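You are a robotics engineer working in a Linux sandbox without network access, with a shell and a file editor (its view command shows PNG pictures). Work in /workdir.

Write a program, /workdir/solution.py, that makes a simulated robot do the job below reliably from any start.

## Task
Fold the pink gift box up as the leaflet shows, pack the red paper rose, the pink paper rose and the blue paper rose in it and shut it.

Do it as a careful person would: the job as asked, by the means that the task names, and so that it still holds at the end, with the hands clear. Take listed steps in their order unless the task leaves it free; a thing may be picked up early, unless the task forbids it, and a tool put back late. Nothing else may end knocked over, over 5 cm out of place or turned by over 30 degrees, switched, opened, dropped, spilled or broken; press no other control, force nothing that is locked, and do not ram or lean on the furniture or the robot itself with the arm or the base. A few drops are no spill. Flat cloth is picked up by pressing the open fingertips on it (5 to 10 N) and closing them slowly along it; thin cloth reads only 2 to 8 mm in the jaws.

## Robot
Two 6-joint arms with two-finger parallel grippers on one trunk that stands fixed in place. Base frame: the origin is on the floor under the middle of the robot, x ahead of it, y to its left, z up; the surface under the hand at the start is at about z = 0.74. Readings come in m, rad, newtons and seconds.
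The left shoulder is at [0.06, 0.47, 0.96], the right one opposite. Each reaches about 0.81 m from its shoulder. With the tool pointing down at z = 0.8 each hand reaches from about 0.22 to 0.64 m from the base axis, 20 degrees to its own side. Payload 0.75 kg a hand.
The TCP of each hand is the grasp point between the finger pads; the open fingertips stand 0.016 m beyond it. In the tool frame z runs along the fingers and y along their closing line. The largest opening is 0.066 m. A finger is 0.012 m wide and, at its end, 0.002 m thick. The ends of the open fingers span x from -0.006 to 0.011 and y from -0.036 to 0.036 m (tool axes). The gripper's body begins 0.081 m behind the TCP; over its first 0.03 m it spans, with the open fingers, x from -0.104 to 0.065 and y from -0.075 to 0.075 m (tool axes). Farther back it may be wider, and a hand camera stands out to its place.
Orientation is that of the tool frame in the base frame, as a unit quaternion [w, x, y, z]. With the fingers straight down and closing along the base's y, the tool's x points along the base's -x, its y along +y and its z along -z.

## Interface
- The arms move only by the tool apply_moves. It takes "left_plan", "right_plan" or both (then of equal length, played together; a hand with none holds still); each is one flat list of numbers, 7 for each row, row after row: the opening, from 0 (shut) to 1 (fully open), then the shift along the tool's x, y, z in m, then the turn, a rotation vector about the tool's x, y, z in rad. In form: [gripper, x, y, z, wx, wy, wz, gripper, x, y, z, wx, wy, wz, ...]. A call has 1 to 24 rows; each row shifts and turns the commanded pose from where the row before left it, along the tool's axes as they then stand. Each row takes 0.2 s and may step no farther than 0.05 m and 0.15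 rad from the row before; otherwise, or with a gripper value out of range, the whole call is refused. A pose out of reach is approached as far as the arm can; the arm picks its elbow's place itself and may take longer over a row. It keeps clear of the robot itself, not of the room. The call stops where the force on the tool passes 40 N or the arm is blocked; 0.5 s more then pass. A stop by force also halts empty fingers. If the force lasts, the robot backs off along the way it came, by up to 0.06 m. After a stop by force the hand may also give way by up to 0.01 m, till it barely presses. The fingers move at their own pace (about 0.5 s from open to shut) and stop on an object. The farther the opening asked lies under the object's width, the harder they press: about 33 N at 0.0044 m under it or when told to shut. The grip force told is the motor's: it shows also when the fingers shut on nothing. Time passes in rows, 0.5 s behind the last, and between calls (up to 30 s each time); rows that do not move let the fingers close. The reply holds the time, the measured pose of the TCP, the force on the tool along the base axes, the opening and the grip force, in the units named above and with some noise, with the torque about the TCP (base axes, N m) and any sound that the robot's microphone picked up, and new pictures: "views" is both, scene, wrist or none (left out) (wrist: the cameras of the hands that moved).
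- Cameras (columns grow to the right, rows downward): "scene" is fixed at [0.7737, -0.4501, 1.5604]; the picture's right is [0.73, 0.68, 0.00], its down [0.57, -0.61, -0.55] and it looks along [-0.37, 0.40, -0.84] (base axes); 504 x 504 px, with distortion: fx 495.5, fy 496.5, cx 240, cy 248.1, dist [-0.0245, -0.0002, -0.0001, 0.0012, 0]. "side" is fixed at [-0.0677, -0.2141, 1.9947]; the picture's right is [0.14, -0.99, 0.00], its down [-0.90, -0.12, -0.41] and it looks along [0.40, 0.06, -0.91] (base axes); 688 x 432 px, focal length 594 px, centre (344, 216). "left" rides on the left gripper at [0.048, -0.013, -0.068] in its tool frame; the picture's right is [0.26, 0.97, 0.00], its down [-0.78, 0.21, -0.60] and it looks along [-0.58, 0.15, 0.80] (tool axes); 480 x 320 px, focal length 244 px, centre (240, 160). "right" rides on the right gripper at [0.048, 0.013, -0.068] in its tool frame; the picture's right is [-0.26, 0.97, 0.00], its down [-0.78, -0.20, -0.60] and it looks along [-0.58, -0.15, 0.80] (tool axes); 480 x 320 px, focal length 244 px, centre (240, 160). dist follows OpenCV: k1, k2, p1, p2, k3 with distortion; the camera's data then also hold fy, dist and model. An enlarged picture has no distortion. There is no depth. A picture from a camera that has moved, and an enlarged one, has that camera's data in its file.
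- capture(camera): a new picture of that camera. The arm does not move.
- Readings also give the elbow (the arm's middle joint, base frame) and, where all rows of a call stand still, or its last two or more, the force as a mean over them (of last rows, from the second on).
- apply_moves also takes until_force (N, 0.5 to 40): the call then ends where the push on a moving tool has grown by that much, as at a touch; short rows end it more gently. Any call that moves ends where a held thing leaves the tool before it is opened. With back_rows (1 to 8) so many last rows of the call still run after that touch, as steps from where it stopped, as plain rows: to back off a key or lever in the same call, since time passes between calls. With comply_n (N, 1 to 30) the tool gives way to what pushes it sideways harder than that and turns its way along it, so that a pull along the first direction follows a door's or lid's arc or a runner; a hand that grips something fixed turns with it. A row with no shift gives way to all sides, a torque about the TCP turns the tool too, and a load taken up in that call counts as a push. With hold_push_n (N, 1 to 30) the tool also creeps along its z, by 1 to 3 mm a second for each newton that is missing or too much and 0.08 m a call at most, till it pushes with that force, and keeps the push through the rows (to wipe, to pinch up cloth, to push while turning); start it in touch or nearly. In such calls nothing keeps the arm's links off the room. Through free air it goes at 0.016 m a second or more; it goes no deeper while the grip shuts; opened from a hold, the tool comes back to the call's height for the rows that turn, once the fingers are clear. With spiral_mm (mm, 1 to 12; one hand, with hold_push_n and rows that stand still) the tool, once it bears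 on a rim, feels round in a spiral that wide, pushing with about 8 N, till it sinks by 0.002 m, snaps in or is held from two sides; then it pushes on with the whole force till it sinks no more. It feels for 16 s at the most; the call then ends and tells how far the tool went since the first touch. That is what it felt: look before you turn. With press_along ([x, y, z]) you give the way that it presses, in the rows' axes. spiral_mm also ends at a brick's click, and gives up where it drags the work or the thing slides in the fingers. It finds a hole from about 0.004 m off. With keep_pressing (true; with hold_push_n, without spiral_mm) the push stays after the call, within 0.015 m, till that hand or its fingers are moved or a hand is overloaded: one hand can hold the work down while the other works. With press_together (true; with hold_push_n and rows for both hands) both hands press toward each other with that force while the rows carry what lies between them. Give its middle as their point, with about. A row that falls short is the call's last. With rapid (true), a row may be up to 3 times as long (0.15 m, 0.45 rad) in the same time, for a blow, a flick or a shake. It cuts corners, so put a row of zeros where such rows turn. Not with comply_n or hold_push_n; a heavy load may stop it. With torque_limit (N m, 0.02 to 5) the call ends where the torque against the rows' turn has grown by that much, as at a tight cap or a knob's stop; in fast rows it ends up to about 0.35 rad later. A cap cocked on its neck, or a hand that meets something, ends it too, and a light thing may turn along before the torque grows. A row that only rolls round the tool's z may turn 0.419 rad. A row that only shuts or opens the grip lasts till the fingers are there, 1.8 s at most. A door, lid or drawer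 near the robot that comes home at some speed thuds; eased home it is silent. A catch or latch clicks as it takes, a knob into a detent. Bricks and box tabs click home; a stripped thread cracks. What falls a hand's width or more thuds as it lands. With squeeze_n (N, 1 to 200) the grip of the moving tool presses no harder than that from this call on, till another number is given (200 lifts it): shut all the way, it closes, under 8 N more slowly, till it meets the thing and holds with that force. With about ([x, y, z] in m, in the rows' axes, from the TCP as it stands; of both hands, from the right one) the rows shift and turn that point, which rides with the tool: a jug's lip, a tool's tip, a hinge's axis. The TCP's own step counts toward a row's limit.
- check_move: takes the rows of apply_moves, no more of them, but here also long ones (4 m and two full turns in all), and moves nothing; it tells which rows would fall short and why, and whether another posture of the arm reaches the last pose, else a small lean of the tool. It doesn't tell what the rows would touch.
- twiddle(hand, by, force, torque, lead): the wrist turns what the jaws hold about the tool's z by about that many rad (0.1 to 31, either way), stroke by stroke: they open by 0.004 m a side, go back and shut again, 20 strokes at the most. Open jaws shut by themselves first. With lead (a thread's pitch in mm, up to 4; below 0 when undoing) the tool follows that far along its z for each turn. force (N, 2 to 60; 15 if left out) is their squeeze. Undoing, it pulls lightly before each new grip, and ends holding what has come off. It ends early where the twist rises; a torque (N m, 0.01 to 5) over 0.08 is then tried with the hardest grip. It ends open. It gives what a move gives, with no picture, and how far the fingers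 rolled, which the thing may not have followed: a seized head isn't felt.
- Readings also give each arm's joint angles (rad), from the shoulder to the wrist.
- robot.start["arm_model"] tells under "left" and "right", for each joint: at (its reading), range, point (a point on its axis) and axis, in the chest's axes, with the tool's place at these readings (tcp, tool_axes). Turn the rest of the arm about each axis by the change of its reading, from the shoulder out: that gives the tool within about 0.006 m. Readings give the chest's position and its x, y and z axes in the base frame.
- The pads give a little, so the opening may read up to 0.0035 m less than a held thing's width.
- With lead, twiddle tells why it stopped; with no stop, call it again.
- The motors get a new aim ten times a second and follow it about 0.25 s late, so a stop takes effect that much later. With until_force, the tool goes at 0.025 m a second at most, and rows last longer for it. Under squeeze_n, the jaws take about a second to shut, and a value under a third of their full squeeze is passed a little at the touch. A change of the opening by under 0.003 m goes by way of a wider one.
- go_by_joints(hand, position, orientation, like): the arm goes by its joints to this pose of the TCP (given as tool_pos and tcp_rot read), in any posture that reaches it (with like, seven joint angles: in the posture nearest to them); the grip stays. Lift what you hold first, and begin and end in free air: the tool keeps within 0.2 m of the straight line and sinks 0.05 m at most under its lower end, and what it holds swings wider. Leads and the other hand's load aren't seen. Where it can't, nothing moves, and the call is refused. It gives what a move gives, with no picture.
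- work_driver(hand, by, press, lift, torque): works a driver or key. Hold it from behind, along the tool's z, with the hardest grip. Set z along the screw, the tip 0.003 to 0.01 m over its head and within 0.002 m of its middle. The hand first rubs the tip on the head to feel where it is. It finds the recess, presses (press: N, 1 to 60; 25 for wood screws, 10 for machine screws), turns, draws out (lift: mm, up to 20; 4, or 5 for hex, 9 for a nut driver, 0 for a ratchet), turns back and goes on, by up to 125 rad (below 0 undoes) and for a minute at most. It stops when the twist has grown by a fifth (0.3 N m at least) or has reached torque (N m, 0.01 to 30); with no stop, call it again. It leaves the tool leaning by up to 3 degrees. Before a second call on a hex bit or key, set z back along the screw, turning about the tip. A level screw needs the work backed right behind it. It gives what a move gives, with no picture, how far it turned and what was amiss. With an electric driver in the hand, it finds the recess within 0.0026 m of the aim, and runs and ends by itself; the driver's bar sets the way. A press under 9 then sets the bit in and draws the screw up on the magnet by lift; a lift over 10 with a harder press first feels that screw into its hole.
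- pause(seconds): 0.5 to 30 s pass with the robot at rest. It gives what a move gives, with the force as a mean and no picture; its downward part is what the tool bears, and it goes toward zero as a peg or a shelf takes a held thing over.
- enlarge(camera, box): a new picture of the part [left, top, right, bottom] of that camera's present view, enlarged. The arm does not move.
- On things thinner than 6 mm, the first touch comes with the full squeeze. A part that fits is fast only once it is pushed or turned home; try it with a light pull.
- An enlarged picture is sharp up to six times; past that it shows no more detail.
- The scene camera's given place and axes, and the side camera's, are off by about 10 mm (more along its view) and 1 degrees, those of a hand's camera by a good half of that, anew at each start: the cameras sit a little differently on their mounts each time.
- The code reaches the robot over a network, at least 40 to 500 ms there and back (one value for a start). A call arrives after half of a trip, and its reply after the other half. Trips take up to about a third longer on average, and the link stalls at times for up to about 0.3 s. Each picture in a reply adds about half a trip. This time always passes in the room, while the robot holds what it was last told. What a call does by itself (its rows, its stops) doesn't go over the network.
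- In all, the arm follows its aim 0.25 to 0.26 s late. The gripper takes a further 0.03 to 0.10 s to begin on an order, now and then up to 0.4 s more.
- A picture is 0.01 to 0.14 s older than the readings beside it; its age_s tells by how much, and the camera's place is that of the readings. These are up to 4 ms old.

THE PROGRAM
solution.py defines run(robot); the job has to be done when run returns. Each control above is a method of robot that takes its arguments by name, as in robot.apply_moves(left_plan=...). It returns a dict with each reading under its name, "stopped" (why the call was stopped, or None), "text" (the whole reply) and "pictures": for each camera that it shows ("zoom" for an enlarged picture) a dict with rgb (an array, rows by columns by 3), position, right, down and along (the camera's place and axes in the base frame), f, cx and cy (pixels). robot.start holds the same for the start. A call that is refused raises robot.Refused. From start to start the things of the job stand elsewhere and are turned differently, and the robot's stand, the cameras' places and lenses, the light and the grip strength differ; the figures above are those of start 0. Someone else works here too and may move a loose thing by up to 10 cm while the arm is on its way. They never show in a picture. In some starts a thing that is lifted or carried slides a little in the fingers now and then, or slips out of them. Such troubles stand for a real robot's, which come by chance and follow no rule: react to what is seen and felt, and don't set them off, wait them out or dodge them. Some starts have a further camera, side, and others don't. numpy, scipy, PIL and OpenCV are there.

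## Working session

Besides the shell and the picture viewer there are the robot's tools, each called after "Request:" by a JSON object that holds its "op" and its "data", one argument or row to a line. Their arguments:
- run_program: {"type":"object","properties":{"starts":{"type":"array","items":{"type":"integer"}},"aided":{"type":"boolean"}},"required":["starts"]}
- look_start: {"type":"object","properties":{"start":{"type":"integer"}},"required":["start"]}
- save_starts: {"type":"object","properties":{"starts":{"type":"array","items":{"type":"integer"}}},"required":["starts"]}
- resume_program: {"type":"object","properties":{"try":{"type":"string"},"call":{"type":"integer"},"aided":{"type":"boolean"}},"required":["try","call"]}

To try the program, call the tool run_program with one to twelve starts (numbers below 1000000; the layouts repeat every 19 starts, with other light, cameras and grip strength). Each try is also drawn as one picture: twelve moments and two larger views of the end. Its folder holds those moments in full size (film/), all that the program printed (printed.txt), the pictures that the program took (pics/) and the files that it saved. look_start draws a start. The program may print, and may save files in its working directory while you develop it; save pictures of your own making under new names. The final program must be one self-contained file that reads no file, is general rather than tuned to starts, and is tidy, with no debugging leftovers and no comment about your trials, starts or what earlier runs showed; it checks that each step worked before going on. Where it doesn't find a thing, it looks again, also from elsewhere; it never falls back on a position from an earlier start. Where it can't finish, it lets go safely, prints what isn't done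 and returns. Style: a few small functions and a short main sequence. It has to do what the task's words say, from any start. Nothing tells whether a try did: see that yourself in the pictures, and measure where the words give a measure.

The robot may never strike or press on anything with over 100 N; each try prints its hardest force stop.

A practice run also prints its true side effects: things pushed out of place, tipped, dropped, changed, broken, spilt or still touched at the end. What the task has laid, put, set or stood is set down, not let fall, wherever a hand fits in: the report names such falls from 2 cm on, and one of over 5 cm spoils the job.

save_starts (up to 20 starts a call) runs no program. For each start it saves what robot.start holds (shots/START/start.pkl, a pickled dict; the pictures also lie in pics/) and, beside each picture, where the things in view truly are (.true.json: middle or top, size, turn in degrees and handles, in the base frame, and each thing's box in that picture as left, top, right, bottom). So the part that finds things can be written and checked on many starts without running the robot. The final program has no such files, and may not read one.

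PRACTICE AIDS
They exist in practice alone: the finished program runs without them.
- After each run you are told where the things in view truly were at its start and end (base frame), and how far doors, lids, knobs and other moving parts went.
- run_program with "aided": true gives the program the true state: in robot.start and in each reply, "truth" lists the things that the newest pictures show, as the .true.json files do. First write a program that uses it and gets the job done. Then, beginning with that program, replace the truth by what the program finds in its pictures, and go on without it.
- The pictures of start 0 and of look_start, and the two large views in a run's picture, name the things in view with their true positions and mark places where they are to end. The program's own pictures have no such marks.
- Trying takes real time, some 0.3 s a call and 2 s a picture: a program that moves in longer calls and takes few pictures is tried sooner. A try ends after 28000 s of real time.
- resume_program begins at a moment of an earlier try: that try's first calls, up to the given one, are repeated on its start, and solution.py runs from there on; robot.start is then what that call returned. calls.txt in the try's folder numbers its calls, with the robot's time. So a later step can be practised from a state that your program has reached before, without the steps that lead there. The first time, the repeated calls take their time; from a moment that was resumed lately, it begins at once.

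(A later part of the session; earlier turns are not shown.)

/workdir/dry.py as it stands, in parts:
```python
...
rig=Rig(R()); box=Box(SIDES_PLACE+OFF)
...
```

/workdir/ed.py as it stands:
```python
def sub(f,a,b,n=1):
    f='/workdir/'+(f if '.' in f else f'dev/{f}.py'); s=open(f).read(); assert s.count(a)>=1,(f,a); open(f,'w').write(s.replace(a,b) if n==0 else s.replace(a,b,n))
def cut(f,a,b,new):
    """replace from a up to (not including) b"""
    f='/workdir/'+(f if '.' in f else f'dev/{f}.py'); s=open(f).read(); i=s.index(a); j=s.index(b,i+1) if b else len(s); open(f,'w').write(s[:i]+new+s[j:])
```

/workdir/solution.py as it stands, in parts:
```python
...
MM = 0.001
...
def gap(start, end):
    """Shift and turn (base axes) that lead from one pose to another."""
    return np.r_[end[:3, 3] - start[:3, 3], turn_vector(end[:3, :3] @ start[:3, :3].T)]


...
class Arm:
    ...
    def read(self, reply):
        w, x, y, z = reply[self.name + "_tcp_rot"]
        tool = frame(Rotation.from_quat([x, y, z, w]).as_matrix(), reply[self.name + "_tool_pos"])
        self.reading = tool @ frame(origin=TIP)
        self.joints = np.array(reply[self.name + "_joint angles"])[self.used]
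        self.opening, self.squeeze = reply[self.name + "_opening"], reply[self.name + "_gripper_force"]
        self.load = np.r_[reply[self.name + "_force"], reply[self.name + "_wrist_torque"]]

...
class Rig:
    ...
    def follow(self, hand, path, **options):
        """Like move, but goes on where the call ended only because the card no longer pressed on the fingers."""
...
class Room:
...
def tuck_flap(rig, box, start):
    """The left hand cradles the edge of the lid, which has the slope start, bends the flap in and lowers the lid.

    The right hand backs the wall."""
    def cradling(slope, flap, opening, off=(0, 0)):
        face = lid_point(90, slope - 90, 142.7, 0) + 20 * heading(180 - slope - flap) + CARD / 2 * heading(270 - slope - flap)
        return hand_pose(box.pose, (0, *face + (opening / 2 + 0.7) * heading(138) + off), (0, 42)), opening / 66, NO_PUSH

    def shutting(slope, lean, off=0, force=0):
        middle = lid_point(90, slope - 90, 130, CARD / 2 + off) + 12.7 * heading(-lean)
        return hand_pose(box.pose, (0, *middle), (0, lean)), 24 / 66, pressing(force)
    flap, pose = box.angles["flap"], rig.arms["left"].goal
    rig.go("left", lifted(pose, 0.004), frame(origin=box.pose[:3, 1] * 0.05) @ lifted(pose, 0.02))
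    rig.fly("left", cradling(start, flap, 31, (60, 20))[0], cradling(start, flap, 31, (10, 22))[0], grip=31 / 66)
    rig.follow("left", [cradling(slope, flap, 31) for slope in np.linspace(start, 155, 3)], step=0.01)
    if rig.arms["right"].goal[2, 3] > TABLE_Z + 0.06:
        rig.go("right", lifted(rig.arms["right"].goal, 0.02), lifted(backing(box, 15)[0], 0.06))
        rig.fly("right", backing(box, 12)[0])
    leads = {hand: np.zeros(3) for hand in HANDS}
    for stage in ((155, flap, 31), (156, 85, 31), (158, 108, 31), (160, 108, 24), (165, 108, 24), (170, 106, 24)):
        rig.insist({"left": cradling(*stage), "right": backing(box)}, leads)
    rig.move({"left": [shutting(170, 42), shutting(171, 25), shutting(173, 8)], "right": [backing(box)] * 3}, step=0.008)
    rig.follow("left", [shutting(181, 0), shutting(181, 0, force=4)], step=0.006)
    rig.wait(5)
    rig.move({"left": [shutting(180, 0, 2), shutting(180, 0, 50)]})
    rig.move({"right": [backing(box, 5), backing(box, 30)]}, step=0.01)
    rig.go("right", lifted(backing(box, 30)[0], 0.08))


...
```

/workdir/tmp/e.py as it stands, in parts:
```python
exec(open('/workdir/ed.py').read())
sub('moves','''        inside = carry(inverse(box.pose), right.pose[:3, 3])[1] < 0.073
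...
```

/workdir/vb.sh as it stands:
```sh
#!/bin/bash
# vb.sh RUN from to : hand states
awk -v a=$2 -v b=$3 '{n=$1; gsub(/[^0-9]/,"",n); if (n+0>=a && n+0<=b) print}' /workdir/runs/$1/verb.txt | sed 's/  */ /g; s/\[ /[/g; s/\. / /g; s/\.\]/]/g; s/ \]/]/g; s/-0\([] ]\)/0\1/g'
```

```bash
cd /workdir; cut -c1-200 runs/079_start35/log.txt | head -24; ./vb.sh 079_start35 1110 1200 | cut -c1-190
```

```text
== [1073] 2096s shut the lid | Fs=89 Ns=92 FF=90 NF=90 FB=88 NB=88 fw=89 wt=80 iw=99 bw=43 Fw=100 Nw=100 fl=64 [306. -52.   2.]
[1081] see#0 r mf0.5 at [304. -50.   1.] err [-2.1  2.3 -0.2] bw=44/43 lid=-3/-0
[1096] SABOTAGE tuck
[1109] see#1 l mf0.6 at [308. -34.   1.] err [ 0.7  3.1 -1.1] bw=51/50 lid=47/49 fl=68/55
[1117] see#2 r mf2.1 at [304. -39.   2.] err [-3.4 -0.8  0. ] bw=55/50 lid=46/49 fl=68/55
[1138] SABOTAGE tuck
[1151] see#3 l mf0.3 at [300. -35.   0.] err [-1.3  2.3 -0.8] bw=86/87 lid=91/89 fl=68/89
== [1155] 2255s DONE | Fs=89 Ns=92 FF=90 NF=90 FB=89 NB=89 fw=89 wt=80 iw=99 bw=87 lid=89 Fw=100 Nw=100 fl=89 [301. -37.   1.]
[1110] l:[47.7 72.7 251.6] m[3 0 -2] F[4 -5 0] op0.1,16N | FB=88 NB=88 bw=50 lid=49 fl=55 [307 -37 2]
[1111] l:[40 76.9 72] m[-5 4 0] F[0 -1 3] op0.1,16N | [307 -37 2]
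[1112] l:[44.8 73.2 52.6] m[0 0 0] F[-2 2 2] op0.1,16N | [307 -37 2]
[1113] l:[45 71.5 45.9] m[0 -1 -1] F[2 1 12] op0.1,16N | [307 -38 2]
>[1117] push_lid [60]
[1118] r:[0 -127.3 252.3] m[0 -1 -4] F[0 0 1] op0.1,16N | fw=90 [307 -38 2]
[1119] r:[-2.8 -128.9 56.3] m[-3 -3 2] F[0 0 2] op0.1,17N | [307 -38 2]
[1120] r:[3.4 32.3 86.5] m[3 -7 -5] F[-6 -15 8] op0.1,16N | FB=90 fw=89 bw=91 lid=68 fl=52 [306 -37 1]
>[1120] tuck_flap []
[1121] l:[53.5 126.9 68.6] m[3 0 2] F[4 -4 -4] op0.1,16N | bw=89 lid=70 fl=54 [302 -33 0]
[1122] l:[-1.6 61.8 137.5] m[-2 0 0] F[-3 4 1] op31.2,0N | bw=88 [302 -31 0]
[1123] l:[2.8 55.7 103.9] m[3 -1 1] F[0 0 2] op31.2,0N | lid=72 [303 -31 0]
[1124] r:[1.3 -91.3 96.5] m[1 3 0] F[2 4 -2] op0.1,16N | NB=89 bw=86 lid=73 fl=56 [302 -31 0]
[1125] r:[0.4 -91.7 36] m[0 0 -1] F[2 0 0] op0.1,17N | [302 -31 0]
[1126] l:[2.9 56 103] m[3 0 0] F[0 0 2] op31.1,0N r:[-2 -80 35.4] m[-2 -1 -2] F[-4 -3 1] op0.1,17N | [302 -31 0]
[1127] l:[4 53.7 96.9] m[4 1 0] F[-2 4 2] op31.2,0N r:[-1.5 -79.5 35.4] m[-1 0 -2] F[-3 -3 2] op0.1,16N | lid=76 fl=58 [303 -35 0]
[1128] l:[1.9 52.8 95.8] m[6 1 -1] F[3 -5 -3] op31.2,0N r:[-0.5 -78.9 36.7] m[-2 0 -2] F[0 -1 -1] op0.1,17N | fl=60 [302 -36 1]
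[1129] l:[4.1 49.7 87.6] m[8 4 -1] F[-2 7 4] op31.7,1N r:[3.7 -81.8 36.7] m[2 -3 -2] F[0 -3 0] op0.1,16N | lid=78 fl=80 [306 -40 2]
[1130] l:[4.8 46.8 88.2] m[13 5 -2] F[1 4 0] op32.0,2N r:[4.1 -82.5 36.8] m[6 -6 -2] F[6 -2 0] op0.1,17N | fl=92 [306 -41 1]
[1131] l:[2.6 47.4 89.3] m[16 6 -2] F[3 0 -1] op32.1,1N r:[2.9 -81.7 36.7] m[9 -9 -2] F[5 -2 0] op0.1,16N | [304 -40 2]
[1132] l:[0.2 47.6 90.6] m[16 7 -1] F[4 2 -2] op31.9,2N r:[1.4 -80.9 36.5] m[11 -11 -3] F[5 -4 0] op0.1,17N | lid=77 fl=95 [302 -39 2]
[1133] l:[-3.4 51.5 84.1] m[12 7 0] F[1 6 4] op25.1,2N r:[-0.9 -79.5 36.7] m[8 -9 -3] F[4 -4 -2] op0.1,17N | lid=78 fl=106 [299 -38 3]
[1134] l:[-2.3 51.6 79] m[10 9 -4] F[-4 11 4] op25.2,2N r:[-1.2 -80.2 36.6] m[7 -10 -3] F[-1 -7 0] op0.1,16N | lid=80 fl=107 [300 -39 2]
[1135] l:[0.2 50.9 80.5] m[10 9 -5] F[-4 11 2] op25.3,3N r:[-1.2 -80.1 36.7] m[6 -11 -3] F[-2 -12 1] op0.1,16N | fl=111 [301 -39 1]
[1136] l:[3 52.1 70.3] m[13 9 -3] F[1 8 5] op25.4,3N r:[0.1 -80.3 36.9] m[7 -11 -3] F[-3 -11 0] op0.1,17N | lid=83 fl=115 [303 -39 1]
[1137] l:[2.7 52.3 69.8] m[16 9 -4] F[2 5 0] op25.3,2N r:[0.4 -80.1 36.7] m[8 -12 -4] F[-4 -11 3] op0.1,16N | [303 -39 1]
[1138] l:[1 54.5 57.6] m[14 9 -4] F[0 8 3] op25.2,3N r:[0 -79.7 36.7] m[7 -12 -4] F[-3 -10 2] op0.1,17N | bw=87 lid=88 fl=112 [302 -39 1]
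[1139] l:[1.7 66.1 71.9] m[2 1 12] F[-2 5 0] op24.0,0N r:[-3.3 -78.5 35.8] m[-3 1 -1] F[-1 0 2] op0.1,16N | lid=83 fl=90 [301 -37 1]
[1140] l:[3.6 69.3 54.5] m[4 3 11] F[-2 6 2] op24.1,0N | lid=89 fl=89 [301 -37 1]
[1141] w l:[3.6 68.9 54.3] m[4 3 11] F[-2 5 2] op24.1,0N | [301 -37 1]
[1142] l:[3.9 67.8 104] m[4 2 8] F[1 -1 -3] op24.3,0N | [301 -37 1]
[1143] r:[-1.3 -105.4 39.6] m[-1 4 3] F[4 3 -4] op0.1,17N | [301 -37 1]
[1144] r:[-1.7 -106.1 118] m[-2 3 1] F[-1 0 -3] op0.1,16N | [301 -37 1]
```

```bash
cd /workdir && python3 - <<'P'
exec(open('/workdir/ed.py').read())
sub('moves','''    rig.follow("left", [shutting(181, 0), shutting(181, 0, force=4)], step=0.006)
''','''    rig.follow("left", [shutting(181, 0), shutting(181, 0, force=4)], step=0.006)
    short = np.clip(gap(shutting(181, 0)[0], rig.arms["left"].pose)[2] / MM, 0, 12)
    rig.follow("left", [shutting(181, 0, -short, 4)], step=0.006)
''')
P
python3 dry.py | head -1; cat $(cat dev/PARTS) > solution.py; python3 -m pyflakes solution.py; python3 -c "import solution"; wc solution.py; grep -n "print(\|open(\|pickle\|truth" solution.py; awk 'length>150' solution.py | wc -l; mkdir -p keep; cp solution.py keep/clean_080.py
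```

```text
far side 96; near side 94; back ears 115; front ears 82; inner wall 189; far wing 168; near wing 124; flap 52; back wall 99; shut 88; 
 1652 10304 82091 solution.py
1649:        print("The box is folded, packed and shut.")
1651:        print(f"Stopped because {reason}. Not done: {', '.join(step[0] for step in steps)}.")
1
python3.13: No module named pyflakes
```

Request:
{"op": "run_program", "data": {
  "starts": [1904,1912,1916,1917,1913,1903,1907,1908,1911,1914,1915,1918]
}}

```text
start 1904: the program ran to its end; ended at 2443 s after 1249 calls; force stops 9, the hardest at 40 N; side effects: none; picture: runs/080_start1904/film.png
truly, at the start (base frame, m): pink gift box middle [0.349, -0.161, 0.741], turned 141.0 degrees; paper rose middle [0.321, 0.098, 0.753], turned 72.0 degrees; pink gift box inside top [0.348, -0.162, 0.743], turned 141.0 degrees; paper rose middle [0.493, 0.058, 0.754], turned -173.0 degrees; paper rose middle [0.535, -0.016, 0.754], turned -56.0 degrees; pink gift box left back ear middle [0.36, -0.295, 0.741], turned to 0.0 degrees (shut 90.0, open 0.0); pink gift box left side middle [0.422, -0.219, 0.741], turned to -0.0 degrees (shut 90.0, open 0.0); pink gift box back wall middle [0.288, -0.237, 0.741], turned to -0.0 degrees (shut 90.0, open 0.0); pink gift box left lid wing middle [0.292, -0.364, 0.741], turned to 0.0 degrees (shut 90.0, open 0.0); glue applicator middle [0.42, 0.175, 0.804], turned -90.0 degrees; pink gift box lid middle [0.229, -0.309, 0.741], turned to 0.0 degrees (shut 90.0, open 0.0); pink gift box left front ear middle [0.485, -0.141, 0.741], turned to -0.0 degrees (shut 90.0, open 0.0); pink gift box right back ear middle [0.216, -0.178, 0.741], turned to 0.0 degrees (shut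 90.0, open 0.0); pink gift box right front ear middle [0.34, -0.024, 0.741], turned to -0.0 degrees (shut 90.0, open 0.0); pink gift box front wall middle [0.411, -0.084, 0.741], turned to -0.0 degrees (shut 90.0, open 0.0); fringed pompom middle [0.29, 0.2, 0.751], turned 90.0 degrees
truly, at the end (base frame, m): pink gift box middle [0.295, -0.045, 0.741], turned -180.0 degrees; paper rose middle [0.278, -0.091, 0.756], turned 119.0 degrees; pink gift box inside top [0.295, -0.046, 0.743], turned -180.0 degrees; paper rose middle [0.317, -0.056, 0.757], turned 173.0 degrees; paper rose middle [0.273, -0.024, 0.757], turned -59.0 degrees; glue applicator middle [0.42, 0.175, 0.804], turned -90.0 degrees; fringed pompom middle [0.29, 0.2, 0.751], turned 90.0 degrees; dotted tin lid middle [0.375, 0.325, 0.752], turned -90.0 degrees; loop petal middle [0.449, 0.45, 0.751], turned 5.0 degrees; pink gift box wall top middle [0.294, 0.029, 0.784], turned to 91.8 degrees (shut 90.0, open 0.0); loop petal middle [0.374, 0.525, 0.751], turned -4.0 degrees; pink gift box front wall middle [0.294, 0.032, 0.763], turned to 89.3 degrees (shut 90.0, open 0.0); pink gift box left front ear middle [0.339, 0.029, 0.763], turned to 89.5 degrees (shut 90.0, open 0.0); pink gift box inner wall middle [0.294, 0.025, 0.763], turned to 87.3 degrees (shut 90.0, open 0.0); pink gift box lid flap middle [0.294, 0.021, 0.767], turned to 86.4 degrees (shut 90.0, open 0.0); pink gift box right front ear middle [0.25, 0.028, 0.763], turned to 89.6 degrees (shut 90.0, open 0.0)
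truly, parts that move: pink gift box left back ear turns from 90 (shut) to 0 (open) degrees: 0 at the start, -38.8 to 149.4 on the way, 89.3 at the end; pink gift box left side turns from 90 (shut) to 0 (open) degrees: -0 at the start, -0 to 151 on the way, 90 at the end; pink gift box back wall turns from 90 (shut) to 0 (open) degrees: -0 at the start, -1.4 to 90.6 on the way, 87.1 at the end; pink gift box left lid wing turns from 90 (shut) to 0 (open) degrees: 0 at the start, 0 to 169.3 on the way, 99.2 at the end; pink gift box lid turns from 90 (shut) to 0 (open) degrees: 0 at the start, -0.5 to 93 on the way, 93 at the end; pink gift box left front ear turns from 90 (shut) to 0 (open) degrees: -0 at the start, -38.1 to 148 on the way, 89.5 at the end; pink gift box right back ear turns from 90 (shut) to 0 (open) degrees: 0 at the start, -78.4 to 149.4 on the way, 89.4 at the end; pink gift box right front ear turns from 90 (shut) to 0 (open) degrees: -0 at the start, -78.3 to 149.5 on the way, 89.6 at the end
The box is folded, packed and shut.

start 1912: the program ran to its end; ended at 2602 s after 1166 calls; force stops 7, the hardest at 41 N; side effects: none; picture: runs/080_start1912/film.png
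truly, at the start (base frame, m): pink gift box middle [0.464, -0.071, 0.741], turned 171.0 degrees; paper rose middle [0.285, 0.037, 0.753], turned -17.0 degrees; pink gift box inside top [0.464, -0.073, 0.743], turned 171.0 degrees; paper rose middle [0.462, 0.145, 0.754], turned 41.0 degrees; paper rose middle [0.328, 0.176, 0.754], turned 66.0 degrees; glue applicator middle [0.47, 0.225, 0.804], turned -90.0 degrees; dotted tin lid middle [0.425, 0.375, 0.752], turned -90.0 degrees; fringed pompom middle [0.34, 0.25, 0.751], turned 90.0 degrees; pink gift box right side middle [0.372, -0.057, 0.741], turned to 0.0 degrees (shut 90.0, open 0.0); loop petal middle [0.499, 0.5, 0.751], turned 5.0 degrees; pink gift box right back ear middle [0.357, -0.153, 0.741], turned to 0.0 degrees (shut 90.0, open 0.0); leaflet middle [0.719, 0.395, 0.873], turned -90.0 degrees; loop petal middle [0.329, 0.5, 0.751], turned -6.0 degrees; pink gift box right front ear middle [0.388, 0.042, 0.741], turned to -0.0 degrees (shut 90.0, open 0.0); pink gift box inner wall middle [0.487, 0.075, 0.741], turned to 0.0 degrees (shut 90.0, open 0.0); pink gift box right lid wing middle [0.351, -0.25, 0.741], turned to 0.0 degrees (shut 90.0, open 0.0)
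truly, at the end (base frame, m): pink gift box middle [0.302, -0.045, 0.741], turned 179.0 degrees; paper rose middle [0.28, -0.088, 0.756], turned -11.0 degrees; pink gift box inside top [0.302, -0.047, 0.743], turned 179.0 degrees; paper rose middle [0.321, -0.052, 0.757], turned -81.0 degrees; paper rose middle [0.28, -0.024, 0.757], turned 50.0 degrees; fringed pompom middle [0.34, 0.25, 0.751], turned 90.0 degrees; glue applicator middle [0.47, 0.225, 0.804], turned -90.0 degrees; dotted tin lid middle [0.425, 0.375, 0.752], turned -90.0 degrees; loop petal middle [0.329, 0.5, 0.751], turned -6.0 degrees; pink gift box wall top middle [0.303, 0.028, 0.785], turned to 89.1 degrees (shut 90.0, open 0.0); pink gift box front wall middle [0.303, 0.032, 0.763], turned to 89.3 degrees (shut 90.0, open 0.0); pink gift box inner wall middle [0.303, 0.024, 0.763], turned to 90.0 degrees (shut 90.0, open 0.0); pink gift box left front ear middle [0.348, 0.028, 0.763], turned to 89.5 degrees (shut 90.0, open 0.0); pink gift box right front ear middle [0.259, 0.029, 0.762], turned to 89.6 degrees (shut 90.0, open 0.0); pink gift box lid flap middle [0.303, 0.02, 0.767], turned to 86.5 degrees (shut 90.0, open 0.0); loop petal middle [0.339, 0.57, 0.751], turned 7.0 degrees
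truly, parts that move: pink gift box right side turns from 90 (shut) to 0 (open) degrees: 0 at the start, 0 to 162.2 on the way, 91.4 at the end; pink gift box right back ear turns from 90 (shut) to 0 (open) degrees: 0 at the start, -77.6 to 149.9 on the way, 89.4 at the end; pink gift box right front ear turns from 90 (shut) to 0 (open) degrees: -0 at the start, -77.1 to 150 on the way, 89.6 at the end; pink gift box inner wall turns from 90 (shut) to 0 (open) degrees: 0 at the start, -0.1 to 131.6 on the way, 90 at the end; pink gift box right lid wing turns from 90 (shut) to 0 (open) degrees: 0 at the start, 0 to 168.2 on the way, 99.2 at the end; pink gift box back wall turns from 90 (shut) to 0 (open) degrees: -0 at the start, -1.3 to 90.6 on the way, 87.1 at the end; pink gift box front wall turns from 90 (shut) to 0 (open) degrees: -0 at the start, -0.3 to 90.7 on the way, 89.3 at the end; pink gift box lid flap turns from 90 (shut) to 0 (open) degrees: 0 at the start, 0 to 109.3 on the way, 86.5 at the end
The box is folded, packed and shut.

start 1916: the program ran to its end; ended at 2413 s after 1200 calls; force stops 2, the hardest at 40 N; side effects: none; picture: runs/080_start1916/film.png
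truly, at the start (base frame, m): pink gift box middle [0.3, -0.059, 0.741], turned 168.0 degrees; paper rose middle [0.493, -0.019, 0.753], turned 31.0 degrees; pink gift box inside top [0.299, -0.061, 0.743], turned 168.0 degrees; paper rose middle [0.478, 0.06, 0.754], turned 178.0 degrees; paper rose middle [0.341, 0.174, 0.754], turned -27.0 degrees; pink gift box left side middle [0.391, -0.078, 0.741], turned to 0.0 degrees (shut 90.0, open 0.0); pink gift box left back ear middle [0.371, -0.174, 0.741], turned to 0.0 degrees (shut 90.0, open 0.0); pink gift box back wall middle [0.28, -0.156, 0.741], turned to -0.0 degrees (shut 90.0, open 0.0); pink gift box left front ear middle [0.411, 0.02, 0.741], turned to -0.0 degrees (shut 90.0, open 0.0); pink gift box left lid wing middle [0.342, -0.266, 0.741], turned to 0.0 degrees (shut 90.0, open 0.0); pink gift box front wall middle [0.319, 0.037, 0.741], turned to -0.0 degrees (shut 90.0, open 0.0); pink gift box lid middle [0.261, -0.247, 0.741], turned to 0.0 degrees (shut 90.0, open 0.0); glue applicator middle [0.42, 0.275, 0.804], turned -90.0 degrees; pink gift box wall top middle [0.324, 0.061, 0.741], turned to 0.0 degrees (shut 90.0, open 0.0); pink gift box right side middle [0.208, -0.04, 0.741], turned to 0.0 degrees (shut 90.0, open 0.0); pink gift box right back ear middle [0.189, -0.136, 0.741], turned to 0.0 degrees (shut 90.0, open 0.0)
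truly, at the end (base frame, m): pink gift box middle [0.312, -0.048, 0.741], turned -179.0 degrees; paper rose middle [0.295, -0.088, 0.756], turned -54.0 degrees; pink gift box inside top [0.312, -0.049, 0.743], turned -179.0 degrees; paper rose middle [0.334, -0.063, 0.757], turned 152.0 degrees; paper rose middle [0.294, -0.025, 0.757], turned -8.0 degrees; glue applicator middle [0.42, 0.275, 0.804], turned -90.0 degrees; fringed pompom middle [0.29, 0.3, 0.751], turned 90.0 degrees; dotted tin lid middle [0.375, 0.425, 0.752], turned -90.0 degrees; pink gift box wall top middle [0.311, 0.026, 0.784], turned to 91.3 degrees (shut 90.0, open 0.0); loop petal middle [0.279, 0.55, 0.751], turned -6.0 degrees; pink gift box front wall middle [0.311, 0.029, 0.763], turned to 89.3 degrees (shut 90.0, open 0.0); pink gift box left front ear middle [0.355, 0.027, 0.763], turned to 89.5 degrees (shut 90.0, open 0.0); pink gift box inner wall middle [0.311, 0.022, 0.763], turned to 87.8 degrees (shut 90.0, open 0.0); pink gift box right front ear middle [0.267, 0.025, 0.762], turned to 89.6 degrees (shut 90.0, open 0.0); pink gift box lid flap middle [0.311, 0.018, 0.767], turned to 86.5 degrees (shut 90.0, open 0.0); pink gift box back wall middle [0.313, -0.125, 0.763], turned to 87.1 degrees (shut 90.0, open 0.0)
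truly, parts that move: pink gift box left side turns from 90 (shut) to 0 (open) degrees: 0 at the start, 0 to 145.6 on the way, 89.4 at the end; pink gift box left back ear turns from 90 (shut) to 0 (open) degrees: 0 at the start, -21.9 to 149.5 on the way, 89.3 at the end; pink gift box back wall turns from 90 (shut) to 0 (open) degrees: -0 at the start, -1.4 to 90.6 on the way, 87.1 at the end; pink gift box left front ear turns from 90 (shut) to 0 (open) degrees: -0 at the start, -21.4 to 147.6 on the way, 89.5 at the end; pink gift box left lid wing turns from 90 (shut) to 0 (open) degrees: 0 at the start, 0 to 170.4 on the way, 100.5 at the end; pink gift box front wall turns from 90 (shut) to 0 (open) degrees: -0 at the start, -0.2 to 90.7 on the way, 89.3 at the end; pink gift box lid turns from 90 (shut) to 0 (open) degrees: 0 at the start, -0.5 to 93 on the way, 93 at the end; pink gift box wall top turns from 90 (shut) to 0 (open) degrees: 0 at the start, -1.2 to 94.8 on the way, 91.3 at the end
The box is folded, packed and shut.

start 1917: the program ran to its end; ended at 2675 s after 1384 calls; force stops 8, the hardest at 40 N; side effects: none; picture: runs/080_start1917/film.png
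truly, at the start (base frame, m): pink gift box middle [0.417, -0.24, 0.741], turned -154.0 degrees; paper rose middle [0.431, -0.021, 0.753], turned -141.0 degrees; pink gift box inside top [0.418, -0.241, 0.743], turned -154.0 degrees; paper rose middle [0.515, -0.011, 0.754], turned 148.0 degrees; paper rose middle [0.403, 0.092, 0.754], turned 16.0 degrees; glue applicator middle [0.47, 0.175, 0.804], turned -90.0 degrees; fringed pompom middle [0.34, 0.2, 0.751], turned 90.0 degrees; pink gift box inner wall middle [0.353, -0.107, 0.741], turned to 0.0 degrees (shut 90.0, open 0.0); pink gift box back wall middle [0.46, -0.329, 0.741], turned to -0.0 degrees (shut 90.0, open 0.0); pink gift box right back ear middle [0.375, -0.368, 0.741], turned to 0.0 degrees (shut 90.0, open 0.0); pink gift box wall top middle [0.364, -0.129, 0.741], turned to 0.0 degrees (shut 90.0, open 0.0); pink gift box lid middle [0.5, -0.412, 0.741], turned to 0.0 degrees (shut 90.0, open 0.0); pink gift box right lid wing middle [0.426, -0.451, 0.741], turned to 0.0 degrees (shut 90.0, open 0.0); pink gift box right side middle [0.333, -0.28, 0.741], turned to 0.0 degrees (shut 90.0, open 0.0); pink gift box left front ear middle [0.458, -0.109, 0.741], turned to -0.0 degrees (shut 90.0, open 0.0); dotted tin lid middle [0.425, 0.325, 0.752], turned -90.0 degrees
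truly, at the end (base frame, m): pink gift box middle [0.301, -0.048, 0.741], turned -179.0 degrees; paper rose middle [0.283, -0.093, 0.756], turned -154.0 degrees; pink gift box inside top [0.301, -0.05, 0.743], turned -179.0 degrees; paper rose middle [0.32, -0.056, 0.757], turned 111.0 degrees; paper rose middle [0.279, -0.031, 0.757], turned -57.0 degrees; fringed pompom middle [0.34, 0.2, 0.751], turned 90.0 degrees; glue applicator middle [0.47, 0.175, 0.804], turned -90.0 degrees; dotted tin lid middle [0.425, 0.325, 0.752], turned -90.0 degrees; loop petal middle [0.329, 0.45, 0.751], turned -6.0 degrees; pink gift box wall top middle [0.3, 0.025, 0.785], turned to 89.5 degrees (shut 90.0, open 0.0); loop petal middle [0.499, 0.45, 0.751], turned 5.0 degrees; loop petal middle [0.424, 0.525, 0.751], turned -4.0 degrees; pink gift box front wall middle [0.3, 0.029, 0.763], turned to 89.3 degrees (shut 90.0, open 0.0); pink gift box left front ear middle [0.345, 0.026, 0.763], turned to 89.5 degrees (shut 90.0, open 0.0); pink gift box inner wall middle [0.3, 0.021, 0.763], turned to 89.5 degrees (shut 90.0, open 0.0); pink gift box right front ear middle [0.256, 0.025, 0.762], turned to 89.6 degrees (shut 90.0, open 0.0)
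truly, parts that move: pink gift box inner wall turns from 90 (shut) to 0 (open) degrees: 0 at the start, -0.3 to 129.3 on the way, 89.5 at the end; pink gift box back wall turns from 90 (shut) to 0 (open) degrees: -0 at the start, -2.1 to 90.6 on the way, 87.2 at the end; pink gift box right back ear turns from 90 (shut) to 0 (open) degrees: 0 at the start, -77.3 to 150.2 on the way, 89.4 at the end; pink gift box wall top turns from 90 (shut) to 0 (open) degrees: 0 at the start, -0.2 to 93.2 on the way, 89.5 at the end; pink gift box lid turns from 90 (shut) to 0 (open) degrees: 0 at the start, -0.5 to 93.6 on the way, 93.6 at the end; pink gift box right lid wing turns from 90 (shut) to 0 (open) degrees: 0 at the start, 0 to 169.9 on the way, 100.7 at the end; pink gift box right side turns from 90 (shut) to 0 (open) degrees: 0 at the start, 0 to 161.2 on the way, 91.2 at the end; pink gift box left front ear turns from 90 (shut) to 0 (open) degrees: -0 at the start, -21.9 to 148.7 on the way, 89.5 at the end
The box is folded, packed and shut.

start 1913: the program ran to its end; ended at 2884 s after 1313 calls; force stops 9, the hardest at 41 N; side effects: none; picture: runs/080_start1913/film.png
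truly, at the start (base frame, m): pink gift box middle [0.394, -0.141, 0.741], turned 164.0 degrees; paper rose middle [0.291, 0.074, 0.753], turned -27.0 degrees; pink gift box inside top [0.394, -0.142, 0.743], turned 164.0 degrees; paper rose middle [0.36, 0.1, 0.754], turned 174.0 degrees; paper rose middle [0.426, 0.196, 0.754], turned 34.0 degrees; glue applicator middle [0.42, 0.275, 0.804], turned -90.0 degrees; pink gift box right side middle [0.305, -0.114, 0.741], turned to 0.0 degrees (shut 90.0, open 0.0); fringed pompom middle [0.29, 0.3, 0.751], turned 90.0 degrees; pink gift box right back ear middle [0.278, -0.208, 0.741], turned to 0.0 degrees (shut 90.0, open 0.0); pink gift box back wall middle [0.367, -0.235, 0.741], turned to -0.0 degrees (shut 90.0, open 0.0); pink gift box right front ear middle [0.333, -0.018, 0.741], turned to -0.0 degrees (shut 90.0, open 0.0); pink gift box front wall middle [0.422, -0.046, 0.741], turned to -0.0 degrees (shut 90.0, open 0.0); pink gift box left side middle [0.484, -0.167, 0.741], turned to 0.0 degrees (shut 90.0, open 0.0); pink gift box wall top middle [0.429, -0.022, 0.741], turned to 0.0 degrees (shut 90.0, open 0.0); pink gift box right lid wing middle [0.26, -0.304, 0.741], turned to 0.0 degrees (shut 90.0, open 0.0); pink gift box left back ear middle [0.456, -0.26, 0.741], turned to 0.0 degrees (shut 90.0, open 0.0)
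truly, at the end (base frame, m): pink gift box middle [0.31, -0.045, 0.741], turned -179.0 degrees; paper rose middle [0.29, -0.089, 0.756], turned -2.0 degrees; pink gift box inside top [0.31, -0.047, 0.743], turned -179.0 degrees; paper rose middle [0.334, -0.055, 0.757], turned 162.0 degrees; paper rose middle [0.291, -0.02, 0.757], turned -99.0 degrees; glue applicator middle [0.42, 0.275, 0.804], turned -90.0 degrees; fringed pompom middle [0.29, 0.3, 0.751], turned 90.0 degrees; dotted tin lid middle [0.375, 0.425, 0.752], turned -90.0 degrees; pink gift box wall top middle [0.309, 0.029, 0.785], turned to 90.3 degrees (shut 90.0, open 0.0); pink gift box front wall middle [0.309, 0.032, 0.763], turned to 89.3 degrees (shut 90.0, open 0.0); pink gift box left front ear middle [0.354, 0.029, 0.763], turned to 89.5 degrees (shut 90.0, open 0.0); pink gift box inner wall middle [0.309, 0.025, 0.763], turned to 88.7 degrees (shut 90.0, open 0.0); pink gift box right front ear middle [0.265, 0.028, 0.762], turned to 89.6 degrees (shut 90.0, open 0.0); pink gift box lid flap middle [0.309, 0.02, 0.765], turned to 85.8 degrees (shut 90.0, open 0.0); pink gift box back wall middle [0.311, -0.123, 0.763], turned to 87.2 degrees (shut 90.0, open 0.0); pink gift box right back ear middle [0.264, -0.119, 0.762], turned to 89.4 degrees (shut 90.0, open 0.0)
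truly, parts that move: pink gift box right side turns from 90 (shut) to 0 (open) degrees: 0 at the start, 0 to 162 on the way, 91.2 at the end; pink gift box right back ear turns from 90 (shut) to 0 (open) degrees: 0 at the start, -76.7 to 149.9 on the way, 89.4 at the end; pink gift box back wall turns from 90 (shut) to 0 (open) degrees: -0 at the start, -1.7 to 90.6 on the way, 87.2 at the end; pink gift box right front ear turns from 90 (shut) to 0 (open) degrees: -0 at the start, -76.1 to 150.6 on the way, 89.6 at the end; pink gift box front wall turns from 90 (shut) to 0 (open) degrees: -0 at the start, -0.3 to 90.7 on the way, 89.3 at the end; pink gift box left side turns from 90 (shut) to 0 (open) degrees: 0 at the start, 0 to 145.2 on the way, 89.3 at the end; pink gift box wall top turns from 90 (shut) to 0 (open) degrees: 0 at the start, -1.2 to 93.9 on the way, 90.3 at the end; pink gift box right lid wing turns from 90 (shut) to 0 (open) degrees: 0 at the start, 0 to 169.8 on the way, 100.8 at the end
The box is folded, packed and shut.

start 1903: the program ran to its end; ended at 2587 s after 1257 calls; force stops 9, the hardest at 40 N; side effects: none; picture: runs/080_start1903/film.png
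truly, at the start (base frame, m): pink gift box middle [0.416, -0.093, 0.741], turned 164.0 degrees; paper rose middle [0.567, 0.172, 0.753], turned 148.0 degrees; pink gift box inside top [0.416, -0.094, 0.743], turned 164.0 degrees; paper rose middle [0.292, 0.107, 0.754], turned -71.0 degrees; paper rose middle [0.609, 0.079, 0.754], turned -119.0 degrees; glue applicator middle [0.47, 0.325, 0.804], turned -90.0 degrees; fringed pompom middle [0.34, 0.35, 0.751], turned 90.0 degrees; pink gift box right side middle [0.327, -0.067, 0.741], turned to 0.0 degrees (shut 90.0, open 0.0); pink gift box right back ear middle [0.3, -0.161, 0.741], turned to 0.0 degrees (shut 90.0, open 0.0); pink gift box right front ear middle [0.354, 0.029, 0.741], turned to -0.0 degrees (shut 90.0, open 0.0); dotted tin lid middle [0.425, 0.475, 0.752], turned -90.0 degrees; pink gift box inner wall middle [0.457, 0.049, 0.741], turned to 0.0 degrees (shut 90.0, open 0.0); pink gift box back wall middle [0.389, -0.187, 0.741], turned to -0.0 degrees (shut 90.0, open 0.0); pink gift box wall top middle [0.45, 0.026, 0.741], turned to 0.0 degrees (shut 90.0, open 0.0); pink gift box front wall middle [0.443, 0.002, 0.741], turned to -0.0 degrees (shut 90.0, open 0.0); pink gift box right lid wing middle [0.282, -0.256, 0.741], turned to 0.0 degrees (shut 90.0, open 0.0)
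truly, at the end (base frame, m): pink gift box middle [0.293, -0.047, 0.741], turned -178.0 degrees; paper rose middle [0.271, -0.095, 0.756], turned 135.0 degrees; pink gift box inside top [0.293, -0.048, 0.743], turned -178.0 degrees; paper rose middle [0.313, -0.058, 0.757], turned -84.0 degrees; paper rose middle [0.272, -0.024, 0.757], turned 169.0 degrees; glue applicator middle [0.47, 0.325, 0.804], turned -90.0 degrees; fringed pompom middle [0.34, 0.35, 0.751], turned 90.0 degrees; dotted tin lid middle [0.425, 0.475, 0.752], turned -90.0 degrees; pink gift box wall top middle [0.291, 0.027, 0.784], turned to 91.3 degrees (shut 90.0, open 0.0); pink gift box front wall middle [0.291, 0.03, 0.763], turned to 89.3 degrees (shut 90.0, open 0.0); pink gift box left front ear middle [0.336, 0.028, 0.763], turned to 89.5 degrees (shut 90.0, open 0.0); pink gift box inner wall middle [0.291, 0.023, 0.763], turned to 87.8 degrees (shut 90.0, open 0.0); pink gift box lid flap middle [0.291, 0.019, 0.765], turned to 85.8 degrees (shut 90.0, open 0.0); pink gift box back wall middle [0.296, -0.124, 0.763], turned to 87.1 degrees (shut 90.0, open 0.0); pink gift box left back ear middle [0.343, -0.118, 0.763], turned to 89.3 degrees (shut 90.0, open 0.0); loop petal middle [0.329, 0.6, 0.751], turned -6.0 degrees
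truly, parts that move: pink gift box right side turns from 90 (shut) to 0 (open) degrees: 0 at the start, 0 to 160 on the way, 91 at the end; pink gift box right back ear turns from 90 (shut) to 0 (open) degrees: 0 at the start, -76.1 to 149.8 on the way, 89.4 at the end; pink gift box right front ear turns from 90 (shut) to 0 (open) degrees: -0 at the start, -76.1 to 149.8 on the way, 89.6 at the end; pink gift box inner wall turns from 90 (shut) to 0 (open) degrees: 0 at the start, -0.1 to 127.1 on the way, 87.8 at the end; pink gift box back wall turns from 90 (shut) to 0 (open) degrees: -0 at the start, -1.4 to 90.6 on the way, 87.1 at the end; pink gift box wall top turns from 90 (shut) to 0 (open) degrees: 0 at the start, -0.1 to 95 on the way, 91.3 at the end; pink gift box front wall turns from 90 (shut) to 0 (open) degrees: -0 at the start, -0.3 to 90.7 on the way, 89.3 at the end; pink gift box right lid wing turns from 90 (shut) to 0 (open) degrees: 0 at the start, 0 to 162.1 on the way, 95.7 at the end
The box is folded, packed and shut.

start 1907: the program ran to its end; ended at 2629 s after 1347 calls; force stops 14, the hardest at 40 N; side effects: none; picture: runs/080_start1907/film.png
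truly, at the start (base frame, m): pink gift box middle [0.298, -0.078, 0.741], turned 156.0 degrees; paper rose middle [0.272, 0.147, 0.753], turned -61.0 degrees; pink gift box inside top [0.298, -0.08, 0.743], turned 156.0 degrees; paper rose middle [0.414, 0.213, 0.754], turned 1.0 degrees; paper rose middle [0.35, 0.26, 0.754], turned 3.0 degrees; glue applicator middle [0.42, 0.325, 0.804], turned -90.0 degrees; pink gift box left side middle [0.383, -0.117, 0.741], turned to -0.0 degrees (shut 90.0, open 0.0); pink gift box back wall middle [0.258, -0.168, 0.741], turned to -0.0 degrees (shut 90.0, open 0.0); pink gift box left back ear middle [0.343, -0.205, 0.741], turned to 0.0 degrees (shut 90.0, open 0.0); pink gift box front wall middle [0.339, 0.011, 0.741], turned to -0.0 degrees (shut 90.0, open 0.0); pink gift box left front ear middle [0.424, -0.025, 0.741], turned to -0.0 degrees (shut 90.0, open 0.0); fringed pompom middle [0.29, 0.35, 0.751], turned 90.0 degrees; pink gift box wall top middle [0.349, 0.034, 0.741], turned to 0.0 degrees (shut 90.0, open 0.0); pink gift box right side middle [0.214, -0.04, 0.741], turned to 0.0 degrees (shut 90.0, open 0.0); pink gift box inner wall middle [0.359, 0.056, 0.741], turned to 0.0 degrees (shut 90.0, open 0.0); pink gift box right back ear middle [0.174, -0.129, 0.741], turned to 0.0 degrees (shut 90.0, open 0.0)
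truly, at the end (base frame, m): pink gift box middle [0.295, -0.044, 0.741], turned -179.0 degrees; paper rose middle [0.279, -0.089, 0.756], turned -24.0 degrees; pink gift box inside top [0.296, -0.046, 0.743], turned -179.0 degrees; paper rose middle [0.319, -0.055, 0.757], turned -96.0 degrees; paper rose middle [0.278, -0.022, 0.757], turned -70.0 degrees; glue applicator middle [0.42, 0.325, 0.804], turned -90.0 degrees; fringed pompom middle [0.29, 0.35, 0.751], turned 90.0 degrees; dotted tin lid middle [0.375, 0.475, 0.752], turned -90.0 degrees; pink gift box wall top middle [0.294, 0.029, 0.785], turned to 90.1 degrees (shut 90.0, open 0.0); pink gift box front wall middle [0.294, 0.033, 0.763], turned to 89.3 degrees (shut 90.0, open 0.0); pink gift box left front ear middle [0.338, 0.03, 0.763], turned to 89.6 degrees (shut 90.0, open 0.0); pink gift box inner wall middle [0.294, 0.025, 0.763], turned to 88.9 degrees (shut 90.0, open 0.0); pink gift box lid flap middle [0.294, 0.021, 0.766], turned to 86.2 degrees (shut 90.0, open 0.0); pink gift box right front ear middle [0.25, 0.028, 0.763], turned to 89.6 degrees (shut 90.0, open 0.0); pink gift box back wall middle [0.297, -0.122, 0.763], turned to 87.1 degrees (shut 90.0, open 0.0); pink gift box right back ear middle [0.25, -0.119, 0.762], turned to 89.4 degrees (shut 90.0, open 0.0)
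truly, parts that move: pink gift box left side turns from 90 (shut) to 0 (open) degrees: -0 at the start, -0.1 to 150.6 on the way, 90.4 at the end; pink gift box back wall turns from 90 (shut) to 0 (open) degrees: -0 at the start, -1.9 to 90.6 on the way, 87.1 at the end; pink gift box left back ear turns from 90 (shut) to 0 (open) degrees: 0 at the start, -37.6 to 148.5 on the way, 89.4 at the end; pink gift box front wall turns from 90 (shut) to 0 (open) degrees: -0 at the start, -0.2 to 90.7 on the way, 89.3 at the end; pink gift box left front ear turns from 90 (shut) to 0 (open) degrees: -0 at the start, -37 to 149 on the way, 89.6 at the end; pink gift box wall top turns from 90 (shut) to 0 (open) degrees: 0 at the start, -1.5 to 93.9 on the way, 90.1 at the end; pink gift box right side turns from 90 (shut) to 0 (open) degrees: 0 at the start, 0 to 161.7 on the way, 91 at the end; pink gift box inner wall turns from 90 (shut) to 0 (open) degrees: 0 at the start, 0 to 137.2 on the way, 88.9 at the end
The box is folded, packed and shut.

start 1908: the program ran to its end; ended at 1888 s after 1004 calls; force stops 7, the hardest at 40 N; side effects: none; picture: runs/080_start1908/film.png
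truly, at the start (base frame, m): pink gift box middle [0.371, -0.074, 0.741], turned 170.0 degrees; paper rose middle [0.531, 0.149, 0.753], turned -80.0 degrees; pink gift box inside top [0.371, -0.076, 0.743], turned 170.0 degrees; paper rose middle [0.406, 0.214, 0.754], turned 23.0 degrees; paper rose middle [0.299, 0.179, 0.754], turned -28.0 degrees; glue applicator middle [0.42, 0.325, 0.804], turned -90.0 degrees; pink gift box inner wall middle [0.397, 0.072, 0.741], turned to 0.0 degrees (shut 90.0, open 0.0); pink gift box wall top middle [0.392, 0.047, 0.741], turned to 0.0 degrees (shut 90.0, open 0.0); fringed pompom middle [0.29, 0.35, 0.751], turned 90.0 degrees; pink gift box right front ear middle [0.297, 0.041, 0.741], turned to -0.0 degrees (shut 90.0, open 0.0); pink gift box front wall middle [0.388, 0.023, 0.741], turned to -0.0 degrees (shut 90.0, open 0.0); pink gift box back wall middle [0.354, -0.171, 0.741], turned to -0.0 degrees (shut 90.0, open 0.0); pink gift box right side middle [0.279, -0.058, 0.741], turned to 0.0 degrees (shut 90.0, open 0.0); pink gift box right back ear middle [0.263, -0.154, 0.741], turned to 0.0 degrees (shut 90.0, open 0.0); pink gift box left side middle [0.463, -0.09, 0.741], turned to 0.0 degrees (shut 90.0, open 0.0); pink gift box left front ear middle [0.48, 0.009, 0.741], turned to -0.0 degrees (shut 90.0, open 0.0)
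truly, at the end (base frame, m): pink gift box middle [0.303, -0.048, 0.741], turned -180.0 degrees; paper rose middle [0.286, -0.091, 0.756], turned -93.0 degrees; pink gift box inside top [0.303, -0.05, 0.743], turned -180.0 degrees; paper rose middle [0.326, -0.056, 0.757], turned -4.0 degrees; paper rose middle [0.284, -0.026, 0.757], turned -30.0 degrees; glue applicator middle [0.42, 0.325, 0.804], turned -90.0 degrees; fringed pompom middle [0.29, 0.35, 0.751], turned 90.0 degrees; dotted tin lid middle [0.375, 0.475, 0.752], turned -90.0 degrees; pink gift box wall top middle [0.303, 0.025, 0.784], turned to 91.7 degrees (shut 90.0, open 0.0); pink gift box front wall middle [0.303, 0.028, 0.763], turned to 89.3 degrees (shut 90.0, open 0.0); pink gift box left front ear middle [0.348, 0.025, 0.763], turned to 89.5 degrees (shut 90.0, open 0.0); pink gift box inner wall middle [0.303, 0.021, 0.763], turned to 87.4 degrees (shut 90.0, open 0.0); pink gift box right front ear middle [0.259, 0.025, 0.762], turned to 89.6 degrees (shut 90.0, open 0.0); pink gift box lid flap middle [0.303, 0.017, 0.765], turned to 85.9 degrees (shut 90.0, open 0.0); pink gift box back wall middle [0.303, -0.126, 0.763], turned to 87.2 degrees (shut 90.0, open 0.0); pink gift box left back ear middle [0.35, -0.122, 0.763], turned to 89.3 degrees (shut 90.0, open 0.0)
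truly, parts that move: pink gift box inner wall turns from 90 (shut) to 0 (open) degrees: 0 at the start, -0.1 to 133.5 on the way, 87.4 at the end; pink gift box wall top turns from 90 (shut) to 0 (open) degrees: 0 at the start, -0.4 to 94.9 on the way, 91.7 at the end; pink gift box right front ear turns from 90 (shut) to 0 (open) degrees: -0 at the start, -76.2 to 150.1 on the way, 89.6 at the end; pink gift box front wall turns from 90 (shut) to 0 (open) degrees: -0 at the start, -0.3 to 90.8 on the way, 89.3 at the end; pink gift box back wall turns from 90 (shut) to 0 (open) degrees: -0 at the start, -1.3 to 90.6 on the way, 87.2 at the end; pink gift box right side turns from 90 (shut) to 0 (open) degrees: 0 at the start, 0 to 162 on the way, 91.2 at the end; pink gift box right back ear turns from 90 (shut) to 0 (open) degrees: 0 at the start, -76.8 to 150.3 on the way, 89.4 at the end; pink gift box left side turns from 90 (shut) to 0 (open) degrees: 0 at the start, 0 to 150.2 on the way, 89.6 at the end
The box is folded, packed and shut.

start 1911: the program ran to its end; ended at 2106 s after 1054 calls; force stops 5, the hardest at 40 N; side effects: none; picture: runs/080_start1911/film.png
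truly, at the start (base frame, m): pink gift box middle [0.363, -0.123, 0.741], turned 161.0 degrees; paper rose middle [0.375, 0.119, 0.753], turned 30.0 degrees; pink gift box inside top [0.363, -0.125, 0.743], turned 161.0 degrees; paper rose middle [0.487, 0.218, 0.754], turned -136.0 degrees; paper rose middle [0.465, 0.129, 0.754], turned 56.0 degrees; glue applicator middle [0.42, 0.275, 0.804], turned -90.0 degrees; pink gift box right side middle [0.275, -0.093, 0.741], turned to 0.0 degrees (shut 90.0, open 0.0); pink gift box back wall middle [0.331, -0.216, 0.741], turned to -0.0 degrees (shut 90.0, open 0.0); pink gift box right back ear middle [0.244, -0.186, 0.741], turned to 0.0 degrees (shut 90.0, open 0.0); pink gift box left side middle [0.451, -0.153, 0.741], turned to 0.0 degrees (shut 90.0, open 0.0); pink gift box front wall middle [0.395, -0.03, 0.741], turned to -0.0 degrees (shut 90.0, open 0.0); pink gift box left back ear middle [0.42, -0.246, 0.741], turned to 0.0 degrees (shut 90.0, open 0.0); fringed pompom middle [0.29, 0.3, 0.751], turned 90.0 degrees; pink gift box right front ear middle [0.307, 0.002, 0.741], turned to -0.0 degrees (shut 90.0, open 0.0); pink gift box wall top middle [0.403, -0.007, 0.741], turned to 0.0 degrees (shut 90.0, open 0.0); pink gift box lid middle [0.302, -0.304, 0.741], turned to 0.0 degrees (shut 90.0, open 0.0)
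truly, at the end (base frame, m): pink gift box middle [0.305, -0.046, 0.741], turned 179.0 degrees; paper rose middle [0.285, -0.09, 0.756], turned 15.0 degrees; pink gift box inside top [0.305, -0.047, 0.743], turned 179.0 degrees; paper rose middle [0.325, -0.053, 0.757], turned 76.0 degrees; paper rose middle [0.286, -0.022, 0.757], turned -54.0 degrees; glue applicator middle [0.42, 0.275, 0.804], turned -90.0 degrees; fringed pompom middle [0.29, 0.3, 0.751], turned 90.0 degrees; dotted tin lid middle [0.375, 0.425, 0.752], turned -90.0 degrees; pink gift box wall top middle [0.306, 0.028, 0.785], turned to 80.5 degrees (shut 90.0, open 0.0); loop petal middle [0.279, 0.55, 0.751], turned -6.0 degrees; pink gift box front wall middle [0.306, 0.031, 0.763], turned to 89.4 degrees (shut 90.0, open 0.0); pink gift box inner wall middle [0.306, 0.024, 0.764], turned to 98.4 degrees (shut 90.0, open 0.0); pink gift box right front ear middle [0.262, 0.028, 0.763], turned to 89.6 degrees (shut 90.0, open 0.0); pink gift box left front ear middle [0.35, 0.027, 0.763], turned to 89.5 degrees (shut 90.0, open 0.0); pink gift box lid flap middle [0.306, 0.019, 0.767], turned to 86.5 degrees (shut 90.0, open 0.0); pink gift box back wall middle [0.304, -0.123, 0.763], turned to 87.1 degrees (shut 90.0, open 0.0)
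truly, parts that move: pink gift box right side turns from 90 (shut) to 0 (open) degrees: 0 at the start, 0 to 162.1 on the way, 90.4 at the end; pink gift box back wall turns from 90 (shut) to 0 (open) degrees: -0 at the start, -1.1 to 90.6 on the way, 87.1 at the end; pink gift box right back ear turns from 90 (shut) to 0 (open) degrees: 0 at the start, -77.2 to 149 on the way, 89.4 at the end; pink gift box left side turns from 90 (shut) to 0 (open) degrees: 0 at the start, 0 to 148.4 on the way, 89.3 at the end; pink gift box front wall turns from 90 (shut) to 0 (open) degrees: -0 at the start, -0.2 to 90.7 on the way, 89.4 at the end; pink gift box left back ear turns from 90 (shut) to 0 (open) degrees: 0 at the start, -28.7 to 149.5 on the way, 89.3 at the end; pink gift box right front ear turns from 90 (shut) to 0 (open) degrees: -0 at the start, -76.7 to 150.1 on the way, 89.6 at the end; pink gift box wall top turns from 90 (shut) to 0 (open) degrees: 0 at the start, -1 to 83.3 on the way, 80.5 at the end
The box is folded, packed and shut.

start 1914: the program ran to its end; ended at 2908 s after 1252 calls; force stops 5, the hardest at 40 N; side effects: none; picture: runs/080_start1914/film.png
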